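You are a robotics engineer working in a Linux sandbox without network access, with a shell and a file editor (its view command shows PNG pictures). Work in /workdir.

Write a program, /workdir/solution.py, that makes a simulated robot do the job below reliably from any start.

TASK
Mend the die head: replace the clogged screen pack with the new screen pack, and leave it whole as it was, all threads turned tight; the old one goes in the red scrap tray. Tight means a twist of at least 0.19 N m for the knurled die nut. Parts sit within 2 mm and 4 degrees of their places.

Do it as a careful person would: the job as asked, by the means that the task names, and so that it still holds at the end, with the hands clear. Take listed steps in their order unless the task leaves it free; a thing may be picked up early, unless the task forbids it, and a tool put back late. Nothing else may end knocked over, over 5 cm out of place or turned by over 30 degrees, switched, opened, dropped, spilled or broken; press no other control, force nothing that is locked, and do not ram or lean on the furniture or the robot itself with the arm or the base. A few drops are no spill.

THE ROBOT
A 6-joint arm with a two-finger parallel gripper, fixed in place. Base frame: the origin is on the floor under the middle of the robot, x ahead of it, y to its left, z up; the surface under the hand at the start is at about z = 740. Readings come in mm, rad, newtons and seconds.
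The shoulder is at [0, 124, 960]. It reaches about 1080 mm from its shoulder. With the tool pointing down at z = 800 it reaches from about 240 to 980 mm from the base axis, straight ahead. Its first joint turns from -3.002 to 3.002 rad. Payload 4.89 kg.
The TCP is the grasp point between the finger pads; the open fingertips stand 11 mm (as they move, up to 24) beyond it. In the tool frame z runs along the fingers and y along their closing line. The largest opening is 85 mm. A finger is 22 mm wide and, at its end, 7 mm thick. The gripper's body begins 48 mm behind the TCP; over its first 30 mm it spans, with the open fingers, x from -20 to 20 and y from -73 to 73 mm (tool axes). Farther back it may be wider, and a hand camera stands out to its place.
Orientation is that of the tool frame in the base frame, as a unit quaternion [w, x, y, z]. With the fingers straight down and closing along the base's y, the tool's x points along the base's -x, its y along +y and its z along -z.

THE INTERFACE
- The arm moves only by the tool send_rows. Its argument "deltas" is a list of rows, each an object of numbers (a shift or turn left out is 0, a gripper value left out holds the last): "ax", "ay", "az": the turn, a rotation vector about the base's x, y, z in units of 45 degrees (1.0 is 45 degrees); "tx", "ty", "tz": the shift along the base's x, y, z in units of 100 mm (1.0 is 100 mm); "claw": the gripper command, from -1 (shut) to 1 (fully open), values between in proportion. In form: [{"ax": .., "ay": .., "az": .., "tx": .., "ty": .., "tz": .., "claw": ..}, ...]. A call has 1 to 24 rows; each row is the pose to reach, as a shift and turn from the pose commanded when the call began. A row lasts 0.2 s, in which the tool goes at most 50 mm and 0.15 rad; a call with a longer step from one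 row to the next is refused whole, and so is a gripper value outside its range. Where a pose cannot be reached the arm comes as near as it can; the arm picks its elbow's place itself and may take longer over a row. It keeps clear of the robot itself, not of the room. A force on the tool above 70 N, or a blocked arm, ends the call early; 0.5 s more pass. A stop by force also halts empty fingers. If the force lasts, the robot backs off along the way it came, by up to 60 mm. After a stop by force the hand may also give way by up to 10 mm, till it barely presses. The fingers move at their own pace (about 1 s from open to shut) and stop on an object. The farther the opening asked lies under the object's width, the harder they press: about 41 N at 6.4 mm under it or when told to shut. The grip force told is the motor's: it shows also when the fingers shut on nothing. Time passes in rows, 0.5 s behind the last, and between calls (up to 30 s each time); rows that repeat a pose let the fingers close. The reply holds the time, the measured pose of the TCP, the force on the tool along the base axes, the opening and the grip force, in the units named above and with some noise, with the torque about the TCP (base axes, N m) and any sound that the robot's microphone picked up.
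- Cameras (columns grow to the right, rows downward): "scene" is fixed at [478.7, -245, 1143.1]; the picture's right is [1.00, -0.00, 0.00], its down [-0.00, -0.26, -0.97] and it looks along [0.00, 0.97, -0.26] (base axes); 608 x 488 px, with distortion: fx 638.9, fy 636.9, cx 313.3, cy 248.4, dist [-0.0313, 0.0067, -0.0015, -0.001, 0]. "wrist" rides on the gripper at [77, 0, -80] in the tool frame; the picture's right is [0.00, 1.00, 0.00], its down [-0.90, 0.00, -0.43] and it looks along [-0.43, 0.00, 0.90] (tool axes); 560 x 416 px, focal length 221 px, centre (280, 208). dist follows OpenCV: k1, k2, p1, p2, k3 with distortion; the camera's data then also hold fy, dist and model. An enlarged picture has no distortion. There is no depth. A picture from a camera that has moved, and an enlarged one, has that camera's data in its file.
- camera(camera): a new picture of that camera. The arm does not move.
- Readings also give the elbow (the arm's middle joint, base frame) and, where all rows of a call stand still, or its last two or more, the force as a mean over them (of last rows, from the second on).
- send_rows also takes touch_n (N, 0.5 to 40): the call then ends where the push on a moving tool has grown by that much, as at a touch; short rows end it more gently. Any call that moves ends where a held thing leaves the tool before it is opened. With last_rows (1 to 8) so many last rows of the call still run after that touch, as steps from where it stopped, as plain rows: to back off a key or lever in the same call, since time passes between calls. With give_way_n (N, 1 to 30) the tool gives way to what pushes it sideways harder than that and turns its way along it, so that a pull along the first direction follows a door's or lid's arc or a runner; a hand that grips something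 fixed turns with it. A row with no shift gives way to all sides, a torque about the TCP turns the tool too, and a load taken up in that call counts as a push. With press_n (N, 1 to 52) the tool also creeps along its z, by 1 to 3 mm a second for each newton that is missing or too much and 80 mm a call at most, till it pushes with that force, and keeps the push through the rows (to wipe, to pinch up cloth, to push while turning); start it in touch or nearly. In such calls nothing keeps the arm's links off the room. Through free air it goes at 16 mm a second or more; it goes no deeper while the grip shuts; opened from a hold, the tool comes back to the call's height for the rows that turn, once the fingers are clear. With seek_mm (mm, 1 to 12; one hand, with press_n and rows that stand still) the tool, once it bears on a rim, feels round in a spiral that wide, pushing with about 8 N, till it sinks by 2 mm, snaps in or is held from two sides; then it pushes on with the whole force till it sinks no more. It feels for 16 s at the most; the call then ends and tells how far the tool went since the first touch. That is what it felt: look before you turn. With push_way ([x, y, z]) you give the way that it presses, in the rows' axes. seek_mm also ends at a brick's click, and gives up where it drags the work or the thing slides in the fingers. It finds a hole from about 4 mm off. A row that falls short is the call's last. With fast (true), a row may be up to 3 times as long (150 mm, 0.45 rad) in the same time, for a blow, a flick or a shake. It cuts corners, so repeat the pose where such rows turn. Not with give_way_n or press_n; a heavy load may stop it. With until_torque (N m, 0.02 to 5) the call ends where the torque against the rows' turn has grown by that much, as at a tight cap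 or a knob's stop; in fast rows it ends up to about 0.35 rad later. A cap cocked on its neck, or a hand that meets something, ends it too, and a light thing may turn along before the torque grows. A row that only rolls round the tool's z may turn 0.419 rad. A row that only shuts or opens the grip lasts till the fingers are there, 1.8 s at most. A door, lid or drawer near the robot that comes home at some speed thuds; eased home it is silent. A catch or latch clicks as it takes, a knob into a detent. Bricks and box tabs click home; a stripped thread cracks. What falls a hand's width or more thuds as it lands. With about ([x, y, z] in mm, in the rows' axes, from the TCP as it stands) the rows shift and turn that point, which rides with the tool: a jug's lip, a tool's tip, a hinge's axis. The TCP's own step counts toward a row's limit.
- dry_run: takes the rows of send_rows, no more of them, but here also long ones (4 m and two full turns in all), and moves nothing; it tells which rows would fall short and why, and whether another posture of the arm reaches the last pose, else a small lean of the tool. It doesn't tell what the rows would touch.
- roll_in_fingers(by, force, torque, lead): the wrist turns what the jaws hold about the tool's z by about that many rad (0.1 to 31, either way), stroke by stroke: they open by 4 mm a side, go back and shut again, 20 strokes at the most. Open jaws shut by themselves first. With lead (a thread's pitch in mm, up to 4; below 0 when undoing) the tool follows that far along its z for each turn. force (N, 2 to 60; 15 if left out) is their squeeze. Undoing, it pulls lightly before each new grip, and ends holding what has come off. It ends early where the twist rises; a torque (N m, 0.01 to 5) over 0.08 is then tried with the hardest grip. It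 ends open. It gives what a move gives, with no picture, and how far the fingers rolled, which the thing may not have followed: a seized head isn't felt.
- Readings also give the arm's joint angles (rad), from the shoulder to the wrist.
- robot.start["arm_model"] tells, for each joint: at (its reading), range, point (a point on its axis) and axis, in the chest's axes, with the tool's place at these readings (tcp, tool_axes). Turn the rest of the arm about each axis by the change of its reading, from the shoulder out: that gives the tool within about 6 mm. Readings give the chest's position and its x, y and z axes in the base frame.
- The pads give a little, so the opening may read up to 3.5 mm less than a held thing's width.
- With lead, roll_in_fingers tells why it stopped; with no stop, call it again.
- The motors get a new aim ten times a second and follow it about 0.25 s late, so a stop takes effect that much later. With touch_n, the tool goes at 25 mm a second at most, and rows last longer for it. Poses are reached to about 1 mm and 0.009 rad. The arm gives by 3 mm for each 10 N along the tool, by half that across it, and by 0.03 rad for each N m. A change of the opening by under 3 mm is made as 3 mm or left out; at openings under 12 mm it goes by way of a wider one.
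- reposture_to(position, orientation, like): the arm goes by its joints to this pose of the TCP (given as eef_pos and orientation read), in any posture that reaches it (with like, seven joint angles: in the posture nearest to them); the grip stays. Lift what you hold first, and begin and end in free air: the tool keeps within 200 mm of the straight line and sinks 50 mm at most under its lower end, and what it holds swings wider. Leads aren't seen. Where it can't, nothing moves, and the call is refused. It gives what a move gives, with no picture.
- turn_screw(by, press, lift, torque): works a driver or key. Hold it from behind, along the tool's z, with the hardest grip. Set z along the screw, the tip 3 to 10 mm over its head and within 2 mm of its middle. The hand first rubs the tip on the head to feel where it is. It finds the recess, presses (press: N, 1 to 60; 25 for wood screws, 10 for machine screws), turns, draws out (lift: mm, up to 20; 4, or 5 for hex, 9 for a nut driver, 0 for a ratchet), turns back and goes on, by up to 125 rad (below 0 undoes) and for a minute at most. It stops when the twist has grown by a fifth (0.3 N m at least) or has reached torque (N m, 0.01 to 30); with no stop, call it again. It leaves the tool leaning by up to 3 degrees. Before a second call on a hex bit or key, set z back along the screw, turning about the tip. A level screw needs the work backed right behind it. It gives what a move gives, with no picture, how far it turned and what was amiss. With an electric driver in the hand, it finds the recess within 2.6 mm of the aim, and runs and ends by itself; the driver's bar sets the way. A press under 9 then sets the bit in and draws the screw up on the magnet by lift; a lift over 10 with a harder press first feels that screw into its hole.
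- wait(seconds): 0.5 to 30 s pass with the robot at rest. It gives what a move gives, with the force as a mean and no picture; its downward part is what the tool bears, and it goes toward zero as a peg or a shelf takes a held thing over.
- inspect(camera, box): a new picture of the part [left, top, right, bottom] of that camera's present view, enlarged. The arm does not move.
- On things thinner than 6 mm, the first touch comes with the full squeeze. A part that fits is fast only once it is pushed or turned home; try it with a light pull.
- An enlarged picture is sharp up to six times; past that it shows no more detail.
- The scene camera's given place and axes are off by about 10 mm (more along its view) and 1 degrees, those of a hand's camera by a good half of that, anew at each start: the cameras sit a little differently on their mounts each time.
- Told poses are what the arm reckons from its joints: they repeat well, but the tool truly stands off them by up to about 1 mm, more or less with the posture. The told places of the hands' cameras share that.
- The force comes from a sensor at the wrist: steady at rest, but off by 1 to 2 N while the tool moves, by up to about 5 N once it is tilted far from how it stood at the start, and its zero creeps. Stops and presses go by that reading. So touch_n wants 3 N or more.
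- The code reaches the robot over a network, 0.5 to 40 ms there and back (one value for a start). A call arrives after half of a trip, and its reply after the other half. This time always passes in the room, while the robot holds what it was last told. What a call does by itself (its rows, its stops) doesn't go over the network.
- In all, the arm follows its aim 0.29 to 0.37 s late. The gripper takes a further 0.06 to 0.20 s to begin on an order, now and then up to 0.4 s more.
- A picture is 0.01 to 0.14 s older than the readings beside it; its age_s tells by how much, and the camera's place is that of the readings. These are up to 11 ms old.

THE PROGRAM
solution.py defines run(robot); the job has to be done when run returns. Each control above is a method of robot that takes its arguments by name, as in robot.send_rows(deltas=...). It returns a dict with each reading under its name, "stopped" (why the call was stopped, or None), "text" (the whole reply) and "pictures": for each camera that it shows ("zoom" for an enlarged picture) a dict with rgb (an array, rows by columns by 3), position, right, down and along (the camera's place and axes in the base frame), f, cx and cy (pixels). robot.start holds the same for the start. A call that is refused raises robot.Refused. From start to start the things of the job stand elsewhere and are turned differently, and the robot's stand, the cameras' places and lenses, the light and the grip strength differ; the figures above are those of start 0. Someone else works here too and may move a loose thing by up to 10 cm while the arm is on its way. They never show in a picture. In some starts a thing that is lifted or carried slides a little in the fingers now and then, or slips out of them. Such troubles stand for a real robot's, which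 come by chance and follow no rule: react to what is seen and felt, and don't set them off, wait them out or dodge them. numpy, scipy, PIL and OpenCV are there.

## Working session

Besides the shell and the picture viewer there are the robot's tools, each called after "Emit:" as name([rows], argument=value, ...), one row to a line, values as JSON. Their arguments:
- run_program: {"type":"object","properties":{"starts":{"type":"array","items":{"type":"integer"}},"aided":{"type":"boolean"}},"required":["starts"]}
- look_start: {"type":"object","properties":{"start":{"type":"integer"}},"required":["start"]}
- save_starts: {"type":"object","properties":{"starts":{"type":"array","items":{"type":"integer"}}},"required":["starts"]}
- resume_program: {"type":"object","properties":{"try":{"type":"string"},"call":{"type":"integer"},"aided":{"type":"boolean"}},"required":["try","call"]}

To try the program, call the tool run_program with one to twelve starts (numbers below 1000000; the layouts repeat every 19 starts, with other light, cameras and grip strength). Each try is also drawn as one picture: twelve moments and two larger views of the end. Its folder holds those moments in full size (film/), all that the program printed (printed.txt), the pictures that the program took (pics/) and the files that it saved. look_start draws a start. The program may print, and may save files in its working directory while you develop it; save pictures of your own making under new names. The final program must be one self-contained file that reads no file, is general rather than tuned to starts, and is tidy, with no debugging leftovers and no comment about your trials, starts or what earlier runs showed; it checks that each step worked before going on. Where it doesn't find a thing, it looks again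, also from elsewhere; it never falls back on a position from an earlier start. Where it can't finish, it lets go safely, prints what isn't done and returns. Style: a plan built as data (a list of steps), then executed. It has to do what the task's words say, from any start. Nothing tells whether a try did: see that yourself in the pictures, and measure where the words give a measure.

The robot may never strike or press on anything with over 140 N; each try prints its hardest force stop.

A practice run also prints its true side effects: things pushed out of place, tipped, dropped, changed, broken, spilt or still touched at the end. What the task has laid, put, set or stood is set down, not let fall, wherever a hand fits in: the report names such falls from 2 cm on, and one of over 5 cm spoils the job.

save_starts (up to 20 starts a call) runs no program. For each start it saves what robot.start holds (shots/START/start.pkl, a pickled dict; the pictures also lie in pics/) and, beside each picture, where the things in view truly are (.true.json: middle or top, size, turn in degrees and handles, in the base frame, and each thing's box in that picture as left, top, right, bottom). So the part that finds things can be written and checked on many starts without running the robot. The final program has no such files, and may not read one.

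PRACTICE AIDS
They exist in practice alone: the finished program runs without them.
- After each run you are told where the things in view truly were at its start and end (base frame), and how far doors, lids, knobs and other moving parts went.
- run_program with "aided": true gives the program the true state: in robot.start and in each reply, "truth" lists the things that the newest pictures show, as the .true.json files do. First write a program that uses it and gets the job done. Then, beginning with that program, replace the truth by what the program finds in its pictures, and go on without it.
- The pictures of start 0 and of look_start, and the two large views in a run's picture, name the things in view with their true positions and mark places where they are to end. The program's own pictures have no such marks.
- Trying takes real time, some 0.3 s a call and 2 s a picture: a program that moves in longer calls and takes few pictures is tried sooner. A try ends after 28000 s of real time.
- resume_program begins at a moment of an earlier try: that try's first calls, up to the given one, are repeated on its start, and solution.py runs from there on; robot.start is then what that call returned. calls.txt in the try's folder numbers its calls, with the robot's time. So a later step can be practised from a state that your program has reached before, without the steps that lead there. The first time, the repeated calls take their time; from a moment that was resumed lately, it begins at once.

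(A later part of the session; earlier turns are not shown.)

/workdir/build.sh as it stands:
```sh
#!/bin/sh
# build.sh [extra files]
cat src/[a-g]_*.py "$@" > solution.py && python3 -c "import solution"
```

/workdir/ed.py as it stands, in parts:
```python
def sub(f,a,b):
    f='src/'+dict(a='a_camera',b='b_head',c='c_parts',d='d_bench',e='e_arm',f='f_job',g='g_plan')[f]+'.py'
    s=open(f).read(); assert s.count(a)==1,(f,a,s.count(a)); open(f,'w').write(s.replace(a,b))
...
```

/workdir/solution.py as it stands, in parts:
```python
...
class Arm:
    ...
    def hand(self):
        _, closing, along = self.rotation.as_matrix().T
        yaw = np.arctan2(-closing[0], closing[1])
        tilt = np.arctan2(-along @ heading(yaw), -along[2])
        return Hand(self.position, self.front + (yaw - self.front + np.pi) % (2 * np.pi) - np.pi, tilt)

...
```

```bash
cd /workdir; cat src/c_parts.py src/d_bench.py
```

```text
# ------------------------------------------------------------------ the parts

class Part:
    """A turned part, given by the (radius, height) corners of its half section."""

    BEARINGS = np.linspace(0, 2 * np.pi, 36, endpoint=False) + np.pi / 36
    SLANTS = np.radians(np.arange(0, 181, 3))

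    def __init__(self, name, section, body, seat, rests, colour, colour_range, knurl=()):
        self.name = name
        self.section = np.array(section, float)
        self.radius, self.height = self.section.max(0)
        self.open_width, self.grip_width = 2 * self.radius + 14, 2 * self.radius - 8
        self.body = body                    # height of the cylinder that the fingers take
        self.seat_z = TABLE_Z + seat        # its foot and its top, when it sits on the head
        self.top_z = self.seat_z + self.height
        self.rests = np.radians(rests)      # tilts in which it lies still
        self.colour, self.colour_range = np.array(colour), np.array(colour_range)
        self.points, self.tangents = self._outline(knurl)
        self.visible = self._visibility()
        self.points[:, 2] -= body / 2

    def _outline(self, knurl):
        """Points and tangents of its rims, flanks and knurled heights, with the eye towards +x."""
        points, tangents = [], []
        for r, z in self.section[self.section[:, 0] > 0]:
            for bearing in self.BEARINGS:
                points.append(at_height(r * heading(bearing), z))
                tangents.append(heading(bearing + np.pi / 2) * r * 2 * np.pi / len(self.BEARINGS))
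        for (r, z), (dr, dz) in zip(self.section, np.diff(self.section, axis=0)):
            for rise in np.arange(1.5, dz, 2.5) if dz > 3 else ():
                for side in (-1, 1):
                    points.append([0, side * (r + dr * rise / dz), z + rise])
                    tangents.append(2.5 * np.array([0, side * dr / dz, 1]))
        for z, bearing in product(knurl, np.radians([-30, -10, 10, 30])):
            points.append(at_height(self.radius * heading(bearing), z))
            tangents.append(2.5 * UP)
        return np.array(points), np.array(tangents)

    def _visibility(self):
        """Which outline points show, for each angle between axis and line of sight."""
        solid = np.zeros((int(self.height * 10) + 20, int(self.radius * 20) + 40), np.uint8)
        middle = solid.shape[1] // 2
        for side in (-1, 1):
            cv2.fillPoly(solid, [np.rint(self.section * [10 * side, 10] + [middle, 10]).astype(np.int32)], 1)
        solid = cv2.erode(solid, np.ones((5, 5), np.uint8))[:, middle:]
        sight = np.c_[np.sin(self.SLANTS), 0 * self.SLANTS, np.cos(self.SLANTS)]
        steps = np.r_[0.7, np.arange(1.5, self.height + self.radius, 1.5)]
        rays = self.points[None, :, None] + sight[:, None, None] * steps[:, None]
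        row = np.clip(rays[..., 2] * 10 + 10, 0, solid.shape[0] - 1).astype(int)
        column = np.clip(np.hypot(rays[..., 0], rays[..., 1]) * 10, 0, solid.shape[1] - 1).astype(int)
        return ~solid[row, column].any(-1)

    def edges(self, centres, axes, eye):
        """Outline points, their tangents and visibility for many poses at once."""
        sight = unit(eye - centres)
        cosine = np.sum(sight * axes, -1, keepdims=True)
        front = unit(sight - cosine * axes + 1e-9)
        frames = np.stack([front, np.cross(axes, front), axes], 1)
        slant = np.rint(np.arccos(np.clip(cosine[:, 0], -1, 1)) / self.SLANTS[1]).astype(int)
        return centres[:, None] + self.points @ frames, self.tangents @ frames, self.visible[slant]

    def rims(self, centre, axis):
        """Points all round it, in one pose."""
        return self.edges(centre[None], axis[None], np.zeros(3))[0][0]

    def insides(self, centres, axes):
        """Points well within it, for many poses at once."""
        offsets = 0.3 * self.radius * np.array([[1, 1, 0], [1, -1, 0], [-1, 1, 0], [-1, -1, 0]])
        return np.concatenate([(centres + axes * (share * self.height - self.body / 2))[:, None] + offsets
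                               for share in (0.3, 0.65)], 1)

    def depth(self, tilt):
        """How far its lowest point lies under its centre, tilted by this angle."""
        r, z = self.section.T
        return np.max(np.sin(tilt) * r - np.cos(tilt) * (z - self.body / 2))

    def resting_axes(self):
        """Its axis in each rest, in headings all round where it lies on its side."""
        headings = np.linspace(0, 2 * np.pi, 8 + int(self.height / 2), endpoint=False)
        return [np.sin(tilt) * heading(angle) + np.cos(tilt) * UP for tilt in self.rests
                for angle in (headings if np.sin(tilt) > 0.1 else [0])]


SPIGOT_HEIGHT = 5
SOCKET = [(0, 5.5), (11.5, 5.5), (11.5, 1), (12.5, 0), (15.5, 0), (16, 0.5)]


def disc(name, body, seat, colour):
    """A 32 mm disc with a socket underneath and a spigot on top."""
    top = body + SPIGOT_HEIGHT
    section = SOCKET + [(16, body - 1.3), (14.8, body), (10.6, body), (10.6, top - 1.6), (9, top), (0, top)]
    return Part(name, section, body, seat, (0, 90, 139, 180), colour, (0.7, 0.4, 0.2))


OLD_PACK = disc("clogged screen pack", 12, 48, (-0.7, -0.95, -0.04))
NEW_PACK = disc("new screen pack", 12, 48, (0.2, -0.3, -0.02))
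BREAKER = disc("breaker plate", 14, 60, (-0.38, -0.24, -0.03))
CONE = disc("flow cone", 16, 74, (-1.1, -0.17, -0.04))
DIE = Part("brass die", SOCKET + [(16, 8.8), (14.8, 10), (9, 10), (9, 26.5), (3.6, 36), (0, 36)],
           10, 90, (0, 111), (-0.7, -1.3, 0.27), (0.8, 0.7, 0.25))
NUT = Part("die nut", [(9.8, 66), (17.4, 66), (17.4, 0), (22.6, 0), (23.2, 72.5), (21.5, 74), (9.8, 74)],
           74, 42, (0, 90, 180), (-0.4, -0.22, -0.02), (1.2, 0.4, 0.2), knurl=np.arange(44, 71, 2.5))


@dataclass
class Pose:
    """The middle of a part's body and its axis, and how well pictures bear out its outline and colour."""
    centre: np.ndarray
    axis: np.ndarray
    support: float = 0.0
    likeness: float = 1.0

    @property
    def score(self):
        return self.support * self.likeness

    @property
    def tilt(self):
        return float(np.arccos(np.clip(self.axis[2], -1, 1)))


def standing(part, place, floor_z):
    return Pose(at_height(place, floor_z + part.body / 2), UP)


class Evidence:
    """Edges and colours of a view at one blur, to score poses against."""

    def __init__(self, view, near, blur, table_colour):
        self.view = view
        self.scale = view.f / ((near - view.origin) @ view.axes[:, 2])
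        sigma = max(0.7, blur * self.scale)
        image = cv2.GaussianBlur(np.log(view.rgb.astype(np.float32) + 25), (0, 0), sigma)
        gx, gy = (cv2.Sobel(image, -1, *order) * sigma / 8 for order in ((1, 0), (0, 1)))
        self.tensor = np.dstack([(gx * gx).sum(-1), (gx * gy).sum(-1), (gy * gy).sum(-1)])
        self.tint = cv2.GaussianBlur(tint(view.rgb, table_colour).astype(np.float32), (0, 0), 2.5 * self.scale)

    def support(self, part, centres, axes):
        """The share of the part's outline that the picture bears out."""
        points, tangents, visible = part.edges(centres, axes, self.view.origin)
        pixels = self.view.project(points)
        du, dv = np.moveaxis(self.view.project(points + 0.01 * tangents) - pixels, -1, 0) * 100
        xx, xy, yy = np.moveaxis(cv2.remap(self.tensor, pixels.astype(np.float32), None, cv2.INTER_LINEAR), -1, 0)
        square = du * du + dv * dv + 1e-9
        along = np.sqrt(np.maximum(xx * du * du + 2 * xy * du * dv + yy * dv * dv, 0) / square)
        across = np.sqrt(np.maximum(xx + yy - along ** 2, 0))
        response = (across - along) / (np.maximum(across, along) + 0.04)
        return np.average(response, -1, np.sqrt(square) * visible)

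    def likeness(self, part, centres, axes):
        """From 1 where the colour is the part's to 0 where it is not."""
        colours = self.view.sample(part.insides(centres, axes), self.tint).mean(1)
        misfit = np.sum(((colours - part.colour) / part.colour_range) ** 2, -1)
        return 1 / (1 + misfit ** 2)

    def score(self, part, centres, axes):
        scores = self.likeness(part, centres, axes)
        likely = scores > 0.3
        if likely.any():
            scores[likely] *= self.support(part, centres[likely], axes[likely])
        return scores * likely


def best_rests(part, evidence, floors):
    """For each way to rest, the best pose over these points of support, by its three best views; best first."""
    poses = []
    for axis in part.resting_axes():
        centres = floors + UP * part.depth(np.arccos(axis[2]))
        axes = np.tile(axis, (len(centres), 1))
        scores = np.sort([e.score(part, centres, axes) for e in evidence], 0)[-3:].mean(0)
        poses.append(Pose(centres[np.argmax(scores)], axis, scores.max()))
    return sorted(poses, key=lambda pose: -pose.score)


def fit_pose(part, views, table_colour, guess, shift, turn=(0, 0, 0), blurs=(1.2, 0.7, 0.4, 0.25)):
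    """The best pose within about `shift` and `turn` (both in x, y, z) of a guess, coarse to fine."""
    random = np.random.default_rng(0)
    spread = np.r_[shift, turn]
    trials = np.vstack([0 * spread, random.uniform(-1, 1, (600 if turn[0] else 200, 6)) * spread])
    keep, width = 12 if turn[0] else 4, spread / 4
    for blur in blurs:
        evidence = [Evidence(view, guess.centre, blur, table_colour) for view in views]
        for _ in range(3):
            centres, axes = guess.centre + trials[:, :3], Rotation.from_rotvec(trials[:, 3:]).apply(guess.axis)
            best = np.argsort(-np.mean([e.support(part, centres, axes) for e in evidence], 0))[:keep]
            children = np.repeat(trials[best], 20, 0)
            trials = np.vstack([trials[best], children + random.normal(size=children.shape) * width])
            width = width * 0.75
    first = best[:1]
    marks = [[measure(part, centres[first], axes[first])[0] for measure in (e.support, e.likeness)] for e in evidence]
    return Pose(centres[first[0]], axes[first[0]], *np.mean(marks, 0))


# ------------------------------------------------------------------ the bench

class Bench:
    """What is known of the table: the head, the tray, the parts and the free room."""

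    PLATE_HALF = np.array([47.0, 59.0])
    PLATE_Z, FLANGE_Z, SPIGOT_Z = TABLE_Z + 8, TABLE_Z + 18, TABLE_Z + 53
    FLANGE_RADIUS, NECK_RADIUS = 35.0, 24.0
    LEAFLET_LEAN = 0.3

    def __init__(self, head, angle, tray, colour, view):
        self.head, self.angle, self.tray, self.colour = head, angle, tray, colour
        self.axes = level_axes(angle)                   # away from the robot, to the left, up
        self.stack = [OLD_PACK, BREAKER, CONE, DIE, NUT]
        self.loose = {NEW_PACK: None}                   # a part's pose, or None while it is astray
        self.grid = Grid(head, 390, 3)
        self.first_views = None
        self.update(view)
        labels, _ = ndimage.label(self.free)
        bare = labels == np.argmax(np.bincount(labels[self.free]))
        depth, side, _ = np.moveaxis(self.local(self.grid.points), -1, 0)
        self.back = np.median([depth[bare & (np.abs(side - offset) < 3)].max(initial=self.PLATE_HALF[0])
                               for offset in (-105, -90, -75, 75, 90, 105)])        # the leaflet's foot
        self.top = hull(bare) & (depth < self.back + 15)
        self.gate = np.copysign(np.pi / 2, side[self.top].mean())       # bearing of the table's long run

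    def update(self, view):
        self.free = is_table(view.sample(self.grid.points), self.colour)
        self.tray = find_tray(view, self.head, 390) or self.tray

    def local(self, points):
        return (points - self.head) @ self.axes

    def off_plate(self, points):
        return (np.abs(self.local(points)[..., :2]) - self.PLATE_HALF).max(-1)

    def off_axis(self, points):
        return np.linalg.norm(self.local(points)[..., :2], axis=-1)

    def bearing(self, point):
        """Angle round the head from its front towards the left, kept short of the leaflet."""
        depth, side, _ = self.local(point)
        return np.clip(np.arctan2(side, -depth), -1.75, 1.75)

    def floors(self, points):
        """The points, each lowered or raised to the surface that is there."""
        z = np.select([self.off_axis(points) < self.FLANGE_RADIUS, self.off_plate(points) < 0,
                       self.tray.reach(points) < Tray.HALF], [self.FLANGE_Z, self.PLATE_Z, Tray.FLOOR_Z], TABLE_Z)
        return np.c_[points[:, :2], z]

    def rests_near(self, part, cells):
        """Points that could bear the part: those cells outside the neck, and the stack for the nut."""
        floors = self.floors(cells[self.off_axis(cells) > self.NECK_RADIUS + part.radius - 8])
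        if part is NUT and np.any(self.off_axis(cells) < self.NECK_RADIUS):
            floors = np.vstack([floors, [at_height(self.head, z) for z in np.arange(NUT.seat_z, DIE_TIP_Z, 3)]])
        return floors

    def stack_top(self):
        return max([self.SPIGOT_Z] + [part.top_z for part in self.stack])

    def others(self, part):
        """Centre, radius and top of the other loose parts."""
        return [(pose.centre, other.radius if pose.tilt < 0.2 else np.hypot(other.radius, other.height - other.body / 2),
                 pose.centre[2] + other.depth(np.pi - pose.tilt))
                for other, pose in self.loose.items() if other is not part and pose]

    def skyline(self):
        """Height of the tallest thing on the table."""
        return max([self.stack_top()] + [top for _, _, top in self.others(None)])

    def things(self, points, part):
        """For everything on the table but this part: its top, and each point's sideways gap to it."""
        things = [(TABLE_Z, np.full(len(points), -50)),
                  (self.PLATE_Z, self.off_plate(points)),
                  (self.FLANGE_Z, self.off_axis(points) - self.FLANGE_RADIUS),
                  (self.stack_top() + 4, self.off_axis(points) - self.NECK_RADIUS),
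                  (Tray.RIM_Z + 2, np.abs(self.tray.reach(points) - Tray.HALF + 1.5) - 1.5)]
        return things + [(top + 4, np.linalg.norm(points[:, :2] - centre[:2], axis=1) - radius)
                         for centre, radius, top in self.others(part)]

    def clearance(self, points, part):
        """Least sideways gap between the points and anything but this part."""
        depth, _, height = self.local(points).T
        leaflet = (np.inf, self.back + self.LEAFLET_LEAN * height - depth)
        return min(gaps[points[:, 2] < top].min(initial=50) for top, gaps in self.things(points, part) + [leaflet])

    def lift(self, points):
        """By how much the points must rise to pass over everything."""
        over_things = max(top - points[gaps < 6, 2].min(initial=np.inf) for top, gaps in self.things(points, None))
        return max(over_things, self.FLANGE_Z - points[:, 2].min()) + 5

    def spots(self, room, near):
        """Places on the table with about this much room; first those close by and far from the edge."""
        points, around = self.grid.points[::3, ::3], self.grid.room(self.free & self.top)[::3, ::3]
        from_edge = self.grid.room(self.top)[::3, ::3]
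        cost = (self.off_axis(points) + self.grid.distance_from(near)[::3, ::3]) / 2
        cost += 8 * np.maximum(room - around, 0) + 2 * np.maximum(75 - from_edge, 0)
        usable = around > 30
        return points[usable][np.argsort(cost[usable])]

    def in_tray(self, part):
        pose = self.loose.get(part)
        return pose is not None and self.tray.reach(pose.centre) < Tray.HALF - 5 and pose.centre[2] < Tray.RIM_Z

    def stands(self, part):
        """Whether a loose part stands upright on the table itself."""
        pose = self.loose[part]
        return pose is not None and pose.tilt < 0.01 and abs(pose.centre[2] - part.body / 2 - TABLE_Z) < 0.1

    def fallen(self):
        """The parts for the head that are loose and do not stand on the table."""
        return [part for part in self.loose if part is not OLD_PACK and not self.stands(part)]

    def confirm(self, part, view):
        """Whether the view shows the part where it was left."""
        pose = self.loose[part]
        return pose is not None and fit_pose(part, [view], self.colour, pose, (2, 2, 0), blurs=(1.0, 0.7)).score > 0.3

    def suspects(self, views):
        """Cells with something on the open table, or with a change since the first views from these stations."""
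        self.first_views = self.first_views or views
        points = self.grid.points
        now, first = (np.array([view.sample(points + UP * 14) for view in group]) for group in (views, self.first_views))
        foreign = np.sum(is_table(now, self.colour), 0) <= 1
        foreign &= (self.off_plate(points) > 0) & (self.tray.reach(points) > Tray.HALF + 8)
        foreign &= self.local(points)[..., 0] < self.back - 10
        changed = sum(self.grid.ring_mean(change, 0, 9) > 0.1 for change in np.abs(tint(now, first)).max(-1)) >= 2
        return self.top & (changed | (self.grid.room(foreign) > 6) | (self.off_axis(points) < 5))

    def search(self, part, views, ruled_out):
        """The likeliest rough pose of a part that is astray, or None."""
        wanted = self.suspects(views)
        for centre, radius in [(centre, 20) for centre in ruled_out] + [other[:2] for other in self.others(part)]:
            wanted &= self.grid.distance_from(centre) > min(radius, 24) + 4
        floors = self.rests_near(part, self.grid.points[wanted])
        if len(floors) == 0:
            return None
        best = best_rests(part, [Evidence(view, self.head, 1.5, self.colour) for view in views], floors)[0]
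        return best if best.score > 0.1 else None

    def sunk(self, part, pose):
        """Whether the pose would put the part into the table, the plate or the flange."""
        points = part.rims(pose.centre, pose.axis)
        return any(np.any((points[:, 2] < top - 4) & (gaps < -4)) for top, gaps in self.things(points, part)[:3])

    def examine(self, part, views, rough):
        """The exact pose of a part from close views: at rest on the level, or else leaning on something."""
        evidence = [Evidence(view, rough.centre, 1.2, self.colour) for view in views]
        guesses = []
        for guess in best_rests(part, evidence, self.rests_near(part, Grid(rough.centre, 20, 2).points.reshape(-1, 3))):
            if np.sin(guess.tilt) < 0.1 or len(guesses) < 5 and all(guess.axis @ g.axis < 0.85 for g in guesses):
                guesses.append(guess)
        best = Pose(rough.centre, rough.axis)
        for shift, turn, margin in (((2, 2, 0), (0, 0, 0.2), 1), ((5, 5, 5), (0.45, 0.45, 0.45), 1.15)):
            fits = [fit_pose(part, views, self.colour, guess, shift, turn) for guess in guesses]
            better = [pose for pose in fits if pose.score > margin * best.score and not self.sunk(part, pose)]
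            best = max(better, key=lambda pose: pose.score, default=best)
        return best
```

```bash
cd /workdir; cat src/e_arm.py src/g_plan.py; cat dev.py sab.py
```

```text
# -------------------------------------------------------------------- the arm

PAD_LENGTH, PAD_HALF_WIDTH = 35.0, 11.0
MAX_TILT = np.radians(45)


def attitude(yaw, tilt=0.0):
    """The hand pointing down with its camera opposite `yaw`, then tilted about its closing line."""
    return Rotation.from_euler("ZY", np.stack(np.broadcast_arrays(yaw, tilt + np.pi), -1))


def fingertip(width):
    """How far the fingertips stand beyond the TCP at this opening."""
    return np.interp(width, [18, 32, 47, 60, 85], [25, 24.3, 22.2, 19.7, 11.7])


def gripper_points(width):
    """Points on the fingers, the body and the camera, in tool axes."""
    tip, pad = fingertip(width), width / 2
    slices = [(tip, 11, pad + 7), (tip - 5, 11, pad + 14), (tip - 20, 11, pad + 14), (tip - 33, 14, pad + 17),
              (tip - 39, 16, pad + 33), (-45, 20, 63), (-70, 20, 72)]
    fingers = [(x, side * y, z) for z, deep, wide in slices for x in (-deep, 0, deep)
               for y in (pad, (pad + wide) / 2, wide) for side in (-1, 1)]
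    boxes = [(x, y, z) for x, z in ((62, -88), (87, -77), (100, -100), (-56, -80)) for y in (-17, 0, 17)]
    body = [at_height(42 * heading(bearing), z) for z in (-90, -125, -160) for bearing in np.arange(8) * np.pi / 4]
    return np.array(fingers + boxes + body)


@dataclass
class Hand:
    """A pose of the hand."""
    position: np.ndarray
    yaw: float
    tilt: float = 0.0

    def at(self, z):
        return Hand(at_height(self.position, z), self.yaw, self.tilt)

    def is_near(self, other):
        return np.linalg.norm(self.position - other.position) < 4 and abs(self.yaw - other.yaw) < 0.4

    def way_to(self, goal, count):
        """So many poses, evenly spaced from this one to the goal."""
        ends = [np.r_[hand.position, hand.yaw, hand.tilt] for hand in (self, goal)]
        return [Hand(pose[:3], *pose[3:]) for pose in np.linspace(*ends, count)]

    def sight(self):
        """Points on the camera's lines of sight to the fingertips."""
        ends = np.linspace([(77, 0, -80)] * 2, [(0, -16, 20), (0, 16, 20)], 8)[1:-2]
        return self.position + attitude(self.yaw, self.tilt).apply(ends.reshape(-1, 3))

    def points(self, width):
        """Points on the gripper and on the undersides of the three wrist joints."""
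        rotation = attitude(self.yaw, self.tilt)
        along = rotation.apply(UP)
        last = self.position - 242 * along
        left = unit(np.cross(UP, last))
        middle = last + 100 * unit(np.cross(left, along))
        bowl = 58 * unit(np.array([(x, y, z) for x in (-1, 0, 1) for y in (-1, 0, 1) for z in (-1, -0.1)]))
        joints = [joint + bowl for joint in (last, middle, middle - 127 * left)]
        return np.vstack([self.position + rotation.apply(gripper_points(width))] + joints)


@dataclass
class Hold:
    """A part in the fingers, with its centre and axis in tool axes."""
    part: Part
    centre: np.ndarray
    axis: np.ndarray

    def tilt(self, hand_tilt):
        return np.arccos(np.clip(attitude(0, hand_tilt).apply(self.axis)[..., 2], -1, 1))

    def points(self, hand):
        """Points on the part and on the hand that holds it."""
        offset, axis = attitude(hand.yaw, hand.tilt).apply([self.centre, self.axis])
        return np.vstack([self.part.rims(hand.position + offset, axis), hand.points(2 * self.part.radius)])

    def hang(self, hand_tilt):
        """How far the part or the fingertips reach below the TCP."""
        tips = fingertip(2 * self.part.radius) * np.cos(hand_tilt) + PAD_HALF_WIDTH * abs(np.sin(hand_tilt))
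        return max(tips, self.part.depth(self.tilt(hand_tilt)) - attitude(0, hand_tilt).apply(self.centre)[2])

    def righting(self):
        """The hand's tilt that gives the part its most upright rest, and the angle then left to do."""
        tilts = np.linspace(-MAX_TILT, MAX_TILT, 91)
        left = np.min([rest + 3.5 * np.abs(self.tilt(tilts) - rest) for rest in self.part.rests], 0)
        return tilts[np.argmin(left)], left.min()

    def hand_for(self, floor, yaw, tilt):
        """The pose of the hand in which the part just touches a point of support."""
        position = floor - attitude(yaw, tilt).apply(self.centre)
        return Hand(at_height(position, floor[2] + self.hang(tilt)), yaw, tilt)


def grasp(part, pose, yaw, tilt=0.0, above_floor=2.0):
    """The hand's pose and its hold, with the pads as far over the part as palm and floor allow."""
    rotation = attitude(yaw, tilt)
    along = rotation.apply(UP)
    past_centre = min(6, PAD_LENGTH - part.body / 2 * abs(along @ pose.axis))
    lowest_corner = past_centre * np.cos(tilt) + PAD_HALF_WIDTH * abs(np.sin(tilt))
    offset = along * (fingertip(2 * part.radius) - past_centre)
    offset -= UP * max(0, lowest_corner + above_floor - part.depth(pose.tilt))
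    return Hand(pose.centre - offset, yaw, tilt), Hold(part, *rotation.inv().apply([offset, pose.axis]))


class Arm:
    """Moves, grips and pictures, in terms of the latest readings."""

    TURN_STEP = 0.13
    CALL_ROWS = 22

    def __init__(self, robot):
        self.robot = robot
        self.reading = robot.start
        self.front = 0.0                # yaws are kept within half a turn of this
        self.mount = np.zeros(6)
        picture = robot.start["pictures"]["wrist"]
        view = View(picture)
        self.lens = {key: picture[key] for key in ("f", "cx", "cy")}
        self.frame = np.array(picture["rgb"].shape[1::-1])
        self.camera_axes = self.rotation.inv().as_matrix() @ view.axes
        self.camera_offset = (view.origin - self.position) @ view.axes

    @property
    def position(self):
        return np.array(self.reading["eef_pos"], float)

    @property
    def rotation(self):
        return Rotation.from_quat(np.roll(self.reading["orientation"], -1))

    @property
    def hand(self):
        _, closing, along = self.rotation.as_matrix().T
        yaw = np.arctan2(-closing[0], closing[1])
        tilt = np.arctan2(-along @ heading(yaw), -along[2])
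        return Hand(self.position, self.front + (yaw - self.front + np.pi) % (2 * np.pi) - np.pi, tilt)

    @property
    def width(self):
        return self.reading["width"]

    def send(self, rows, **options):
        """Send rows; tell whether all of them ran."""
        self.reading = self.robot.send_rows(deltas=rows, **options)
        return not self.reading["stopped"]

    def rest(self, seconds=0.5):
        self.reading = self.robot.wait(seconds=seconds)

    def grip(self, width):
        self.send([{"claw": float(np.clip(width / 42.5 - 1, -1, 1))}] * 2)

    def rows_to(self, goal, step):
        here, rows = self.hand, []
        count = max(np.linalg.norm(goal.position - here.position) / step,
                    np.hypot(goal.yaw - here.yaw, goal.tilt - here.tilt) / self.TURN_STEP)
        for hand in here.way_to(goal, int(count) + 2)[1:]:
            turn = (attitude(hand.yaw, hand.tilt) * self.rotation.inv()).as_rotvec()
            if turn[2] * (hand.yaw - here.yaw) < -1:        # past half a turn
                turn -= 2 * np.pi * unit(turn)
            values = np.r_[(hand.position - here.position) / 100, turn / (np.pi / 4)]
            rows.append(dict(zip(("tx", "ty", "tz", "ax", "ay", "az"), map(float, values))))
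        return rows

    def probe(self, goal, step, **options):
        """Go straight towards a pose; tell whether the way was free."""
        for _ in range(12):
            rows = self.rows_to(goal, step)
            if len(rows) <= self.CALL_ROWS:
                return self.send(rows + rows[-1:], **options)
            if not self.send(rows[:self.CALL_ROWS], **options):
                return False
        raise Mishap("the arm does not get to its pose")

    def move(self, goal, step=35, within=6.0, **options):
        """Go straight to a pose, and correct until the hand is within so many mm of it."""
        for _ in range(4):
            if not self.probe(goal, step, **options):
                raise Mishap(f"a move was stopped: {self.reading['stopped']}")
            if np.linalg.norm(self.position - goal.position) < within:
                return
        if np.linalg.norm(self.position - goal.position) > max(within, 2.0):
            raise Mishap("the arm does not get to its pose")

    def reaches(self, goal):
        return "fall short" not in self.robot.dry_run(deltas=self.rows_to(goal, 500)[-24:])["text"]

    def within_reach(self, goal):
        """The pose, drawn in towards the robot as far as the arm needs."""
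        for drawn_in in range(0, 200, 20):
            hand = Hand(goal.position - drawn_in * unit(at_height(goal.position, 0)), goal.yaw, goal.tilt)
            if self.reaches(hand):
                return hand
        raise Mishap("a place to look from is out of reach")

    def rise(self, z):
        """Go straight up to a height, or as near to it as the arm reaches."""
        if self.position[2] < z - 2 and not self.probe(self.hand.at(z), 20):
            raise Mishap(f"a move was stopped: {self.reading['stopped']}")

    def roll(self, angle, rise, step, **options):
        """Turn about the upright tool, anticlockwise from above; tell whether it went all the way."""
        shares = np.linspace(0, 1, int(abs(angle) / step) + 2)[1:]
        return self.send([{"az": float(s * angle / (np.pi / 4)), "tz": float(s * rise / 100)} for s in shares], **options)

    def twist(self):
        """The torque against a clockwise turn."""
        return self.reading["moment"][2]

    def placed(self, picture, axes):
        """The picture with its camera placed by the arm's own readings."""
        return {**picture, **dict(zip(("right", "down", "along"), axes.T)),
                "position": self.position + axes @ self.camera_offset}

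    def look(self, at=None, half=None):
        """A view from the hand camera: all of it, or enlarged to `half` mm round a point."""
        if half is None:
            picture = self.robot.camera(camera="wrist")["pictures"]["wrist"]
        else:
            view = View(self.placed(self.lens, self.rotation.as_matrix() @ self.camera_axes), self.mount)
            size = half * view.f / ((at - view.origin) @ view.axes[:, 2]) * self.frame / self.frame[1]
            size = np.minimum(size, self.frame / 2)
            middle = np.clip(view.project(at), size, self.frame - size)
            box = [int(edge) for edge in np.r_[middle - size, middle + size]]
            picture = self.robot.inspect(camera="wrist", box=box)["pictures"]["zoom"]
        return View(self.placed(picture, View(picture).axes), self.mount)


# ------------------------------------------------------------------- the plan

@dataclass(frozen=True)
class Step:
    text: str
    action: Callable[[Job], None]
    done: Callable[[Job], bool]


def take_off_step(part):
    return Step(f"take off the {part.name}", lambda job: job.take_off(part),
                lambda job: part not in job.bench.stack or OLD_PACK not in job.bench.stack)


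def seat_step(part):
    return Step(f"seat the {part.name}", lambda job: job.seat(part), lambda job: part in job.seated)


PLAN = [
    Step("find the die head", Job.locate_head, lambda job: job.bench is not None),
    Step("have the loose parts found and standing", Job.stand_up, lambda job: not job.bench.fallen()),
    Step("unscrew the die nut", Job.unscrew, lambda job: job.unscrewed or OLD_PACK not in job.bench.stack),
    *(take_off_step(part) for part in (NUT, DIE, CONE, BREAKER)),
    Step("put the clogged screen pack in the scrap tray", Job.scrap, lambda job: job.bench.in_tray(OLD_PACK)),
    *(seat_step(part) for part in (NEW_PACK, BREAKER, CONE, DIE, NUT)),
    Step("tighten the die nut", Job.tighten, lambda job: job.tight),
    Step("look the work over with the hand clear", Job.finish, lambda job: job.checked),
]
TRIES_PER_STEP = 12


def open_steps(job):
    return [step for step in PLAN if job.bench is None or not step.done(job)]


def attempt(job, text, action):
    """Run an action; tell whether it went through."""
    try:
        action(job)
    except (Mishap, job.arm.robot.Refused) as trouble:
        print(f"{text}: {trouble}")
        return False
    return True


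def run(robot):
    """Always work on the first step whose goal does not hold, so that undone work is done again."""
    job, tries = Job(robot), Counter()
    while steps := open_steps(job):
        step = steps[0]
        tries[step] += 1
        if tries[step] > TRIES_PER_STEP:
            break
        if not attempt(job, step.text, step.action):
            if not any(attempt(job, "regroup", Job.regroup) for _ in range(4)):
                break
    if steps := open_steps(job):
        attempt(job, "withdraw", Job.withdraw)
        print("NOT DONE:", "; ".join(step.text for step in steps))
    else:
        print("done: the die head is whole, with the new screen pack in it")


# ==== development hooks ====
import pickle as _pk, time as _time, traceback as _tb
np.set_printoptions(precision=2, suppress=True, linewidth=200)
_log = None; _job = None; _truth = {}; _data = []
def L(*a): print('%6.1f' % _job.arm.reading['t'], *a, file=_log, flush=True)
def _fmt(x):
    if isinstance(x, Part): return x.name
    if isinstance(x, Pose): return 'Pose(%s tilt %.0f az %.0f s %.2f*%.2f)' % (x.centre.round(1), np.degrees(x.tilt), np.degrees(np.arctan2(x.axis[1], x.axis[0])), x.support, x.likeness)
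    if isinstance(x, Hand): return 'Hand(%s %.0f %.0f)' % (x.position.round(1), np.degrees(x.yaw), np.degrees(x.tilt))
    if isinstance(x, Hold): return 'Hold(%s %s)' % (x.centre.round(1), x.axis.round(2))
    if isinstance(x, (tuple, list)): return '(' + ' '.join(map(_fmt, x)) + ')'
    if isinstance(x, View): return ''
    if isinstance(x, float): return '%.2f' % x
    return str(x)
def _wrap(cls, name, save=False):
    f = getattr(cls, name)
    def g(self, *a, **k):
        if save: b = {**self.__dict__, 'loose': {p.name: q and (q.centre, q.axis) for p, q in self.loose.items()}, 'stack': [p.name for p in self.stack], 'tray': (self.tray.centre, self.tray.angle), 'grid': None, 'first_views': self.first_views and [v.picture for v in self.first_views]}
        r = f(self, *a, **k)
        L(name, _fmt(a), '->', _fmt(r))
        if save:
            _data.append(dict(kind=name, t=_job.arm.reading['t'], part=a[0].name, pics=[v.picture for v in a[1]], mount=_job.arm.mount, bench=b, arg=(a[2].centre, a[2].axis) if name == 'examine' else a[2], out=r and (r.centre, r.axis, r.score), truth=dict(_truth)))
            _pk.dump(_data, open('data.pkl', 'wb'))
        return r
    setattr(cls, name, g)
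for n in ('feel', 'best_grasp', 'parking', 'snug_nut', 'turn_nut', 'centre', 'sweep_for_head'): _wrap(Job, n)
for n in ('search', 'examine'): _wrap(Bench, n, True)
_fit = fit_pose
def fit_pose(part, views, colour, guess, shift, *a, **k):
    r = _fit(part, views, colour, guess, shift, *a, **k)
    if tuple(shift) == (4, 4, 0): L('lastlook', part.name, 'shift', (r.centre - guess.centre) @ _job.bench.axes, 's %.2f' % r.support)
    elif len(views) == 1 and r.score < 0.42: L('confirm', part.name, 's %.2f' % r.score)
    return r
_sd = Job.lower
def _lower(self, hand, *a, **k):
    r = _sd(self, hand, *a, **k); L('lower', self.hold.part.name, _fmt(hand), 'off', self.arm.position - hand.position, r); return r
Job.lower = _lower
_roll = Arm.roll
def _r(self, angle, *a, **k):
    w = self.width; r = _roll(self, angle, *a, **k)
    if w < 50: L('  roll %.3f' % angle, r, 'F', self.reading['contact_force'], 'M', self.reading['moment'][2], 'w', w, self.reading['gripper_force'], 'yaw %.0f' % np.degrees(self.hand.yaw))
    return r
Arm.roll = _r
_att = attempt
def attempt(job, text, action):
    global _job
    _job = job; L('STEP', text); t = _time.time()
    def act(job):
        try: action(job)
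        except Exception as e:
            L('MISHAP', repr(e)[:200], _fmt(job.arm.hand), 'w', job.arm.width, [f.name for f in _tb.extract_tb(e.__traceback__)][1:]); raise
    r = _att(job, text, act)
    if text.startswith('find') and r: L('bench', job.bench.head, 'angle %.1f back %.0f' % (np.degrees(job.bench.angle), job.bench.back), job.arm.mount, job.bench.colour)
    return r
class _Spy:
    def __init__(s, r): s._r = r
    def __getattr__(s, n):
        f = getattr(s._r, n)
        if n in ('start', 'Refused'): return f
        def g(**k):
            r = f(**k)
            for t in r.get('truth', []): _truth[t['name']] = t
            if r.get('heard'): L('heard', r['heard'])
            return r
        return g
_run = run
def run(robot):
    global _log
    _log = open('log.txt', 'w'); _run(_Spy(robot))
# ---- practice only: open the fingers at a random moment of some carries
_rng = None; _budget = [3]; _armed = [None]
_carry = Job.carry
def _c(self, goal):
    global _rng
    if _rng is None: _rng = np.random.default_rng(int(self.arm.robot.start['pictures']['wrist']['rgb'].sum()))
    _armed[0] = int(_rng.integers(0, 42)) if _budget[0] and _rng.random() < 0.33 else None
    try: _carry(self, goal)
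    finally: _armed[0] = None
Job.carry = _c
_send = Arm.send
def _s(self, rows, **k):
    if _armed[0] is not None:
        if _armed[0] < len(rows):
            n = _armed[0]; _armed[0] = None; _budget[0] -= 1; p = _job.hold.part
            rows = [dict(r) for r in (rows + rows[-1:] * 3)[:n + 3]]
            for r in rows[n:]: r['claw'] = float((p.open_width) / 42.5 - 1)
            _send(self, rows); L('SABOTAGE', p.name, _job.bench.local(self.position).round()); self.rest(1); self.grip(p.grip_width)
            self.reading['stopped'] = 'sabotage'; return False
        _armed[0] -= len(rows)
    return _send(self, rows, **k)
Arm.send = _s
```

```bash
cd /workdir; cat src/f_job.py
```

```text
# -------------------------------------------------------------------- the job

SEARCH_Z, SURVEY_Z = TABLE_Z + 310, TABLE_Z + 210
CALIBRATION_VIEWS = [(0, 230, 25), (75, 220, 25), (-75, 220, 25), (0, 170, 0),      # turn, height, step ahead
                     (40, 190, 10), (-40, 190, 10), (90, 240, 0), (-90, 240, 0)]
SEARCH_STATIONS = [(-65, 0, 0), (-65, 150, 0), (10, 90, -90), (10, -90, 90), (-65, -150, 0)]   # ahead, left, turn
CLOSE_STATIONS = [(10, 0, 0), (-35, -75, 0), (-35, 75, 0)]
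SURE_SCORE, LEAST_SCORE = 0.43, 0.33
PITCH, NUT_TURNS = 2.0, 4
NUT_TIGHT_TOP = NUT.top_z - PITCH * NUT_TURNS
NUT_FEELER = 28             # opening at which the fingertips pass the die and meet the nut
FIRM_TWIST, ENOUGH_TWIST = 0.42, 0.3
HEIGHT_SLACK = 1.2
SAFE_GAP = 7.0
CARRY_STEP = 12
HEADROOM = 38               # of the empty hand's TCP over the tallest thing


class Job:
    """The skills that the plan is made of, and how far the work has come."""

    def __init__(self, robot):
        self.arm = Arm(robot)
        self.bench = None
        self.hold = None
        self.level = None           # by how much the arm reads heights too high
        self.grasps = []            # those tried since a part was last lifted
        self.seated = set()
        self.unscrewed = self.tight = self.checked = False

    # ---- getting about

    def on_axis(self, z, turn=0.0):
        return Hand(at_height(self.bench.head, z), self.bench.angle + turn)

    def clear(self):
        """Lift the empty hand over everything on the table; the height that this takes."""
        z = self.bench.skyline() + HEADROOM
        self.arm.rise(z)
        return z

    def hover(self, goal):
        """Take the empty hand to the goal, or over it."""
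        self.arm.move(goal.at(max(self.clear(), goal.position[2])), step=40)

    def route(self, start, goal):
        """Poses to pass with a load: the head is left and entered by its gate, and passed in front."""
        bench = self.bench
        on_head = [bench.off_axis(hand.position) < Bench.NECK_RADIUS for hand in (start, goal)]
        if on_head[0] == on_head[1]:
            return [goal]
        first, last = np.where(on_head, bench.gate, [bench.bearing(hand.position) for hand in (start, goal)])
        yaws = bench.angle - np.linspace(first, last, int(abs(last - first) / 0.8 + 1.6))
        return [Hand(bench.head - (self.hold.part.radius + 38) * heading(yaw), yaw) for yaw in yaws] + [goal]

    def carry(self, goal):
        """Bring the held part over a pose in level legs, as low as the things under each leg allow."""
        arm = self.arm
        least_z = arm.position[2]
        for end in self.route(arm.hand, goal):
            way = arm.hand.at(0).way_to(end.at(0), 25)
            z = max(least_z, self.bench.lift(np.vstack([self.hold.points(hand) for hand in way])))
            if abs(z - arm.position[2]) > 2:
                arm.move(arm.hand.at(z), step=CARRY_STEP)
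            arm.move(end.at(z), step=CARRY_STEP)
            self.check_hold()
            least_z = 0

    def descend(self, goal):
        """Bring the empty hand down on a pose from above, ready to stop at a touch."""
        self.hover(goal)
        self.arm.move(goal, step=8, touch_n=7)
        self.arm.move(goal, within=0.35)

    def check_hold(self):
        if self.hold and self.arm.width < self.hold.part.grip_width + 3:
            raise Mishap(f"the {self.hold.part.name} is not in the fingers")

    # ---- looking and feeling

    def view_from(self, station, near, z, half=None):
        """A view from a station by a point."""
        ahead, left, turn = station
        hand = Hand(at_height(near + self.bench.axes @ [ahead, left, 0], z), self.bench.angle + np.radians(turn))
        self.hover(self.arm.within_reach(hand))
        return self.arm.look(near, half)

    def sweep_for_head(self):
        """Look down on the table, first where the scene camera shows the tray, till the head is in view."""
        arm = self.arm
        tray = find_tray(View(arm.robot.camera(camera="scene")["pictures"]["scene"]), arm.position, 800)
        towards = tray.centre if tray else arm.position
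        arm.front = np.arctan2(towards[1], towards[0])
        arm.rise(SURVEY_Z)
        for bearing in arm.front + np.array([0, -0.2, 0.2, -0.5, 0.5, 0.9, -0.9]):
            arm.move(Hand(at_height(730 * heading(bearing), SEARCH_Z), bearing))
            view = arm.look()
            tray = find_tray(view, arm.position, 450)
            head = tray and find_head(view, tray.centre, colour_round(view, tray))
            if head:
                return *head, tray, colour_round(view, tray)
        raise Mishap("the die head and the tray are not in view")

    def locate_head(self):
        """Find the head, and fit its place and the hand camera's mount to views from all round it."""
        arm = self.arm
        head, angle, tray, colour = self.sweep_for_head()
        arm.front = angle
        pictures = []
        for turn, height, ahead in CALIBRATION_VIEWS:
            yaw = angle + np.radians(turn)
            arm.move(arm.within_reach(Hand(at_height(head + ahead * heading(yaw), TABLE_Z + height), yaw)))
            pictures.append(arm.look(at_height(head, TABLE_Z + 50), 68).picture)
            if len(pictures) >= 4:
                mount, axis, true_angle, sound = calibrate(pictures, head, angle)
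                if sound:
                    arm.mount = mount
                    arm.move(Hand(at_height(axis + SEARCH_STATIONS[0][0] * heading(angle), SURVEY_Z), angle))
                    self.bench = Bench(axis, true_angle, tray, colour, arm.look())
                    return
        raise Mishap("the views of the die head do not agree")

    def survey(self):
        """Look over the table; find again whatever is not where it was."""
        bench = self.bench
        self.clear()
        self.arm.grip(85)
        views = [self.view_from(SEARCH_STATIONS[0], bench.head, SURVEY_Z)]
        bench.update(views[0])
        astray = [part for part in bench.loose if not bench.confirm(part, views[0])]
        if astray:
            bench.loose.update(dict.fromkeys(astray))
            views += [self.view_from(station, bench.head, SURVEY_Z) for station in SEARCH_STATIONS[1:]]
            for part in astray:
                bench.loose[part] = self.seek(part, views)

    def seek(self, part, views):
        """Look closely at the likeliest places of a part; its pose, or None."""
        places, poses = [], []
        while len(places) < 4 and (rough := self.bench.search(part, views, places)):
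            z = max(rough.centre[2] + 85, TABLE_Z + 165)
            close = [self.view_from(station, rough.centre, z, part.height + 25) for station in CLOSE_STATIONS]
            places.append(rough.centre)
            poses.append(self.bench.examine(part, close, rough))
            if poses[-1].score > SURE_SCORE:
                break
        return max((pose for pose in poses if pose.score > LEAST_SCORE), key=lambda pose: pose.score, default=None)

    def feel(self, below, opening=0):
        """Height of the first thing under `below` that the fingertips meet on the head."""
        tip = fingertip(opening)
        self.hover(self.on_axis(below + tip))
        self.arm.grip(opening)
        self.descend(self.on_axis(below + tip))
        if self.arm.probe(self.on_axis(Bench.SPIGOT_Z + tip - 10), 1.2, touch_n=4):
            raise Mishap("the fingers met nothing on the head")
        height = self.arm.position[2] - tip - (self.level or 0)
        self.arm.move(self.arm.hand.at(self.arm.position[2] + 8))
        return height

    # ---- taking and setting down

    def best_grasp(self, part):
        """The grasp in reach that keeps clear of other things and can best stand the part up."""
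        bench, pose = self.bench, self.bench.loose[part]
        if pose is None:
            raise Mishap(f"the {part.name} is not to be seen")
        if np.sin(pose.tilt) < 0.2:
            turns = np.radians(np.arange(-135, 136, 15))
        else:
            turns = (np.arctan2(pose.axis[1], pose.axis[0]) - bench.angle) % np.pi - np.array([0, np.pi])
        options = []
        for turn, tilt, above_floor in product(turns, np.linspace(-MAX_TILT, MAX_TILT, 7), (2, 7)):
            hand, hold = grasp(part, pose, bench.angle + turn, tilt, above_floor)
            crowding = max(0, SAFE_GAP - bench.clearance(hand.points(part.open_width), part))
            to_do = 0 if part is OLD_PACK else hold.righting()[1]
            awkward = 0.4 * abs(tilt) + 0.1 * abs(turn + bench.bearing(pose.centre)) + 0.5 * above_floor
            hidden = bench.clearance(hand.sight(), part) < 0
            tried = sum(hand.is_near(other) for other in self.grasps)
            options.append((to_do + crowding + awkward + hidden + 1.5 * tried, hand, hold))
        for _, hand, hold in sorted(options, key=lambda option: option[0]):
            if self.can_approach(hand):
                self.grasps.append(hand)
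                return hand, hold
        raise Mishap(f"the {part.name} is out of reach")

    def take(self, part):
        """Grip a part, on the head or loose, and lift it a little."""
        arm, bench = self.arm, self.bench
        self.survey()
        if part in bench.stack:
            hand, hold = grasp(part, standing(part, bench.head, part.seat_z), bench.angle - bench.gate)
        else:
            hand, hold = self.best_grasp(part)
        arm.grip(part.open_width)
        self.descend(hand)
        if part in bench.loose:
            pose = bench.loose[part]
            seen = fit_pose(part, [arm.look(pose.centre, part.height + 12)], bench.colour, pose, (4, 4, 0))
            if seen.support < 0.19:
                bench.loose[part] = None
                raise Mishap(f"the {part.name} is no longer where it was seen")
            hand.position += seen.centre - pose.centre
            arm.move(hand, within=0.35)
        arm.grip(part.grip_width)
        self.unlist(part)
        if arm.width > 2 * part.radius + 2.5:
            raise Mishap(f"the {part.name} is askew between the fingers")
        del bench.loose[part]
        self.hold = hold
        self.check_hold()
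        arm.move(hand.at(hand.position[2] + 8), step=2)
        self.grasps.clear()

    def unlist(self, part):
        """Count a part as astray; what is then on top of the stack wants checking again."""
        if part in self.bench.stack:
            self.bench.stack.remove(part)
            self.seated &= set(self.bench.stack[:-1])
        self.bench.loose[part] = None

    def lower(self, hand, feel_from=10):
        """Bring the held part down till it touches; tell whether that was about at this pose of the hand."""
        arm, z = self.arm, hand.position[2]
        self.carry(hand)
        if arm.probe(hand.at(z + feel_from), 8, touch_n=7):
            arm.move(hand.at(z + feel_from), within=0.35)
            arm.probe(hand.at(z - 7), 1.2, touch_n=8 if self.hold.part is NUT else 4)
        self.check_hold()
        return arm.position[2] < z + 9

    def release(self):
        self.arm.grip(self.hold.part.open_width - 3)
        self.hold = None

    def set_down(self, hand, feel_from=10):
        if not self.lower(hand, feel_from):
            raise Mishap(f"the {self.hold.part.name} met something on its way down")
        self.release()

    def can_approach(self, hand):
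        """Whether the arm reaches a pose, and the place over it from which it comes down."""
        return self.arm.reaches(hand) and self.arm.reaches(hand.at(self.bench.skyline() + HEADROOM))

    def parking(self, tilts):
        """A free spot and a yaw at which the hand has room in all these tilts."""
        bench, hold = self.bench, self.hold
        spots = bench.spots(75 if hold.part is NUT else 50, self.arm.position)[:300]
        for wanted, spot in product((SAFE_GAP + 5, 2), spots):
            for turn in sorted(np.radians(np.arange(-90, 91, 30)), key=lambda turn: abs(turn + bench.bearing(spot))):
                hands = [hold.hand_for(spot, bench.angle + turn, tilt) for tilt in tilts]
                hands = hands[:1] + [hand.at(TABLE_Z + 27) for hand in hands[1:]]
                if all(bench.clearance(hand.points(hold.part.open_width), None) > wanted for hand in hands) \
                        and all(map(self.can_approach, hands)):
                    return spot, hands[0]
        raise Mishap("there is no free room on the table")

    def park(self):
        """Set the held part down on the table, as nearly upright as the hand can turn it."""
        hold = self.hold
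        tilt, to_do = hold.righting()
        spot, hand = self.parking([tilt] if to_do < 1.4 else [tilt, -MAX_TILT, MAX_TILT])
        squarely = self.lower(hand) and abs(tilt) < 0.01 and to_do < 0.01
        self.release()
        self.bench.loose[hold.part] = standing(hold.part, spot, TABLE_Z) if squarely else None
        self.clear()

    # ---- the nut

    def turn_nut(self, way, strokes, **options):
        """Turn the nut in half turns (way 1 undoes); tell whether all of them ran."""
        arm, start = self.arm, self.on_axis(NUT.top_z - 18, -way * np.pi / 2)
        arm.grip(NUT.open_width)
        self.descend(start)
        for _ in range(strokes):
            arm.grip(NUT.grip_width)
            if arm.width < NUT.grip_width + 3:
                raise Mishap("the nut is not between the fingers")
            ran = arm.roll(way * np.pi, way * PITCH / 2, 0.14 if options else 0.3, **options)
            arm.grip(NUT.open_width - 3)
            if not ran:
                return False
            arm.roll(-way * np.pi, -way * PITCH / 2, 0.4)
            if np.linalg.norm(arm.position - start.position) > 0.8:
                arm.move(start, within=0.35)
        return True

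    def snug_nut(self):
        """Turn the nut on in small steps till the twist is firm; the greatest twist felt."""
        arm = self.arm
        arm.grip(NUT.open_width)
        self.descend(self.on_axis(NUT.top_z - 18, 0.5))
        zero, most = arm.twist(), 0.0
        arm.grip(NUT.grip_width)
        for _ in range(40):
            arm.roll(-0.04 if most < 0.25 else -0.015, 0, 0.1)
            most = max(most, arm.twist() - zero)
            if most >= FIRM_TWIST:
                break
        arm.grip(NUT.open_width)
        return most

    def nut_top(self):
        return self.feel(NUT.top_z + 12, NUT_FEELER)

    # ---- the steps

    def unscrew(self):
        if self.level is None:
            self.level = self.feel(DIE.top_z + 6) - DIE.top_z
        self.turn_nut(1, 2 * NUT_TURNS + 1)
        if self.nut_top() < NUT.top_z - HEIGHT_SLACK:
            raise Mishap("the nut has not come up its thread")
        self.unscrewed = True

    def take_off(self, part):
        self.take(part)
        self.park()

    def stand_up(self):
        """Move one fallen part nearer to standing on the table."""
        self.survey()
        for part in self.bench.fallen()[:1]:
            self.take_off(part)
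            self.survey()

    def scrap(self):
        bench = self.bench
        self.take(OLD_PACK)
        hand = self.arm.hand
        yaw = hand.yaw + (bench.tray.angle - hand.yaw + np.pi / 4) % (np.pi / 2) - np.pi / 4
        self.set_down(self.hold.hand_for(bench.tray.centre, yaw, hand.tilt))
        bench.loose[OLD_PACK] = standing(OLD_PACK, bench.tray.centre, Tray.FLOOR_Z)
        self.survey()

    def centre(self, part):
        """Nudge the top part onto the head's axis by closing the fingers on it from two sides."""
        self.arm.grip(part.open_width)
        for turn in (np.pi / 2, 0):
            hand, _ = grasp(part, standing(part, self.bench.head, part.seat_z), self.bench.angle + turn)
            self.descend(hand)
            self.arm.grip(part.grip_width)
            self.arm.grip(part.open_width)

    def sits(self, part):
        top = self.nut_top() if part is NUT else self.feel(part.top_z + 9)
        return abs(top - part.top_z) < HEIGHT_SLACK

    def seat(self, part):
        bench = self.bench
        if part not in bench.stack:
            self.take(part)
            if abs(self.arm.hand.tilt) > 0.1 or self.hold.tilt(0) > 0.01:
                return self.park()
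            hand = self.hold.hand_for(at_height(bench.head, part.seat_z), bench.angle - bench.gate, 0)
            self.set_down(hand, feel_from=66 if part is NUT else 10)
            bench.stack.append(part)
        if not self.sits(part):
            self.centre(part)
            if not self.sits(part):
                self.take_off(part)
                bench.loose = dict.fromkeys(bench.loose)
                raise Mishap(f"the {part.name} does not sit down in its place")
        self.seated.add(part)

    def tighten(self):
        self.turn_nut(-1, 2 * NUT_TURNS + 4, until_torque=0.15)
        if self.nut_top() > NUT_TIGHT_TOP + HEIGHT_SLACK:
            self.turn_nut(1, 2 * NUT_TURNS + 1)
            self.take_off(NUT)
            raise Mishap("the nut did not run down its thread")
        twist = self.snug_nut()
        if twist < ENOUGH_TWIST:
            raise Mishap(f"the nut took a twist of only {twist:.2f} N m")
        print(f"nut tightened to {twist:.2f} N m")
        self.tight = True

    def finish(self):
        self.survey()
        self.arm.grip(85)
        self.checked = True

    # ---- after a mishap

    def take_stock(self, lost):
        """Feel how much of the stack still stands, and whether the lost part fell back onto it."""
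        bench = self.bench
        top = self.feel(DIE.top_z + (55 if lost is NUT else 20))
        if lost is NUT:
            fell_back = abs(top - DIE.top_z) < HEIGHT_SLACK and self.nut_top() > NUT_TIGHT_TOP - HEIGHT_SLACK
            self.unscrewed = not fell_back
        else:
            fell_back = lost.seat_z == bench.stack_top() - SPIGOT_HEIGHT and top > lost.top_z - HEIGHT_SLACK
        if fell_back:
            del bench.loose[lost]
            bench.stack.append(lost)
        for part in bench.stack[::-1]:
            if top < part.top_z - HEIGHT_SLACK:
                self.unlist(part)

    def regroup(self):
        """Get the hand empty and clear, and learn how things stand."""
        arm, bench = self.arm, self.bench
        arm.rest(2)
        if bench is None:
            return
        if self.hold is None:
            arm.grip(max(arm.width + 12, 40))
        elif arm.width < self.hold.part.grip_width + 3:
            lost, self.hold = self.hold.part, None
            self.unlist(lost)
            arm.grip(lost.open_width)
            arm.rise(SURVEY_Z)
            self.take_stock(lost)
        else:
            bench.free &= bench.grid.distance_from(arm.position) > 40
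            arm.rise(arm.position[2] + 8)
            self.park()
        self.clear()

    def withdraw(self):
        """Set down what is held, wherever that is, and take the hand away."""
        arm = self.arm
        if self.hold:
            arm.probe(arm.hand.at(TABLE_Z + 20), 3, touch_n=6)
        arm.grip(min(arm.width + 14, 85))
        arm.rise(SURVEY_Z)
```

```bash
cd /workdir; cat ed.py; cat lg.sh; python3 - <<'E'
from ed import *
sub('f', """        if part in bench.loose:
            pose = bench.loose[part]
            seen =""", """        if part in bench.loose and abs(hand.tilt) < 0.1:
            pose = bench.loose[part]
            seen =""")
E
./build.sh dev.py sab.py; grep -n "abs(hand.tilt) < 0.1" solution.py
```

```text
def sub(f,a,b):
    f='src/'+dict(a='a_camera',b='b_head',c='c_parts',d='d_bench',e='e_arm',f='f_job',g='g_plan')[f]+'.py'
    s=open(f).read(); assert s.count(a)==1,(f,a,s.count(a)); open(f,'w').write(s.replace(a,b))
def cut(f,a,z,b):
    f='src/'+dict(a='a_camera',b='b_head',c='c_parts',d='d_bench',e='e_arm',f='f_job',g='g_plan')[f]+'.py'
    s=open(f).read(); i=s.index(a); j=s.index(z,i) if z else len(s); open(f,'w').write(s[:i]+b+s[j:])
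#!/bin/sh
# lg.sh dir from-pattern count
grep -v "roll\|out of reach\|STEP" runs/$1/log.txt | sed -n "/$2/,\$p" | head -$3 | sed "s/a move was stopped: stopped in//; s/; the commanded pose.*')/')/; s/the force on the tool changed by as much as was asked/TOUCH/; s/'<lambda>', //; s/( *) //; s/  */ /g; s/Mishap//; s/(\[[^P]*\])) ->/ ->/" | cut -c1-${4:-170}
1050:        if part in bench.loose and abs(hand.tilt) < 0.1:
```

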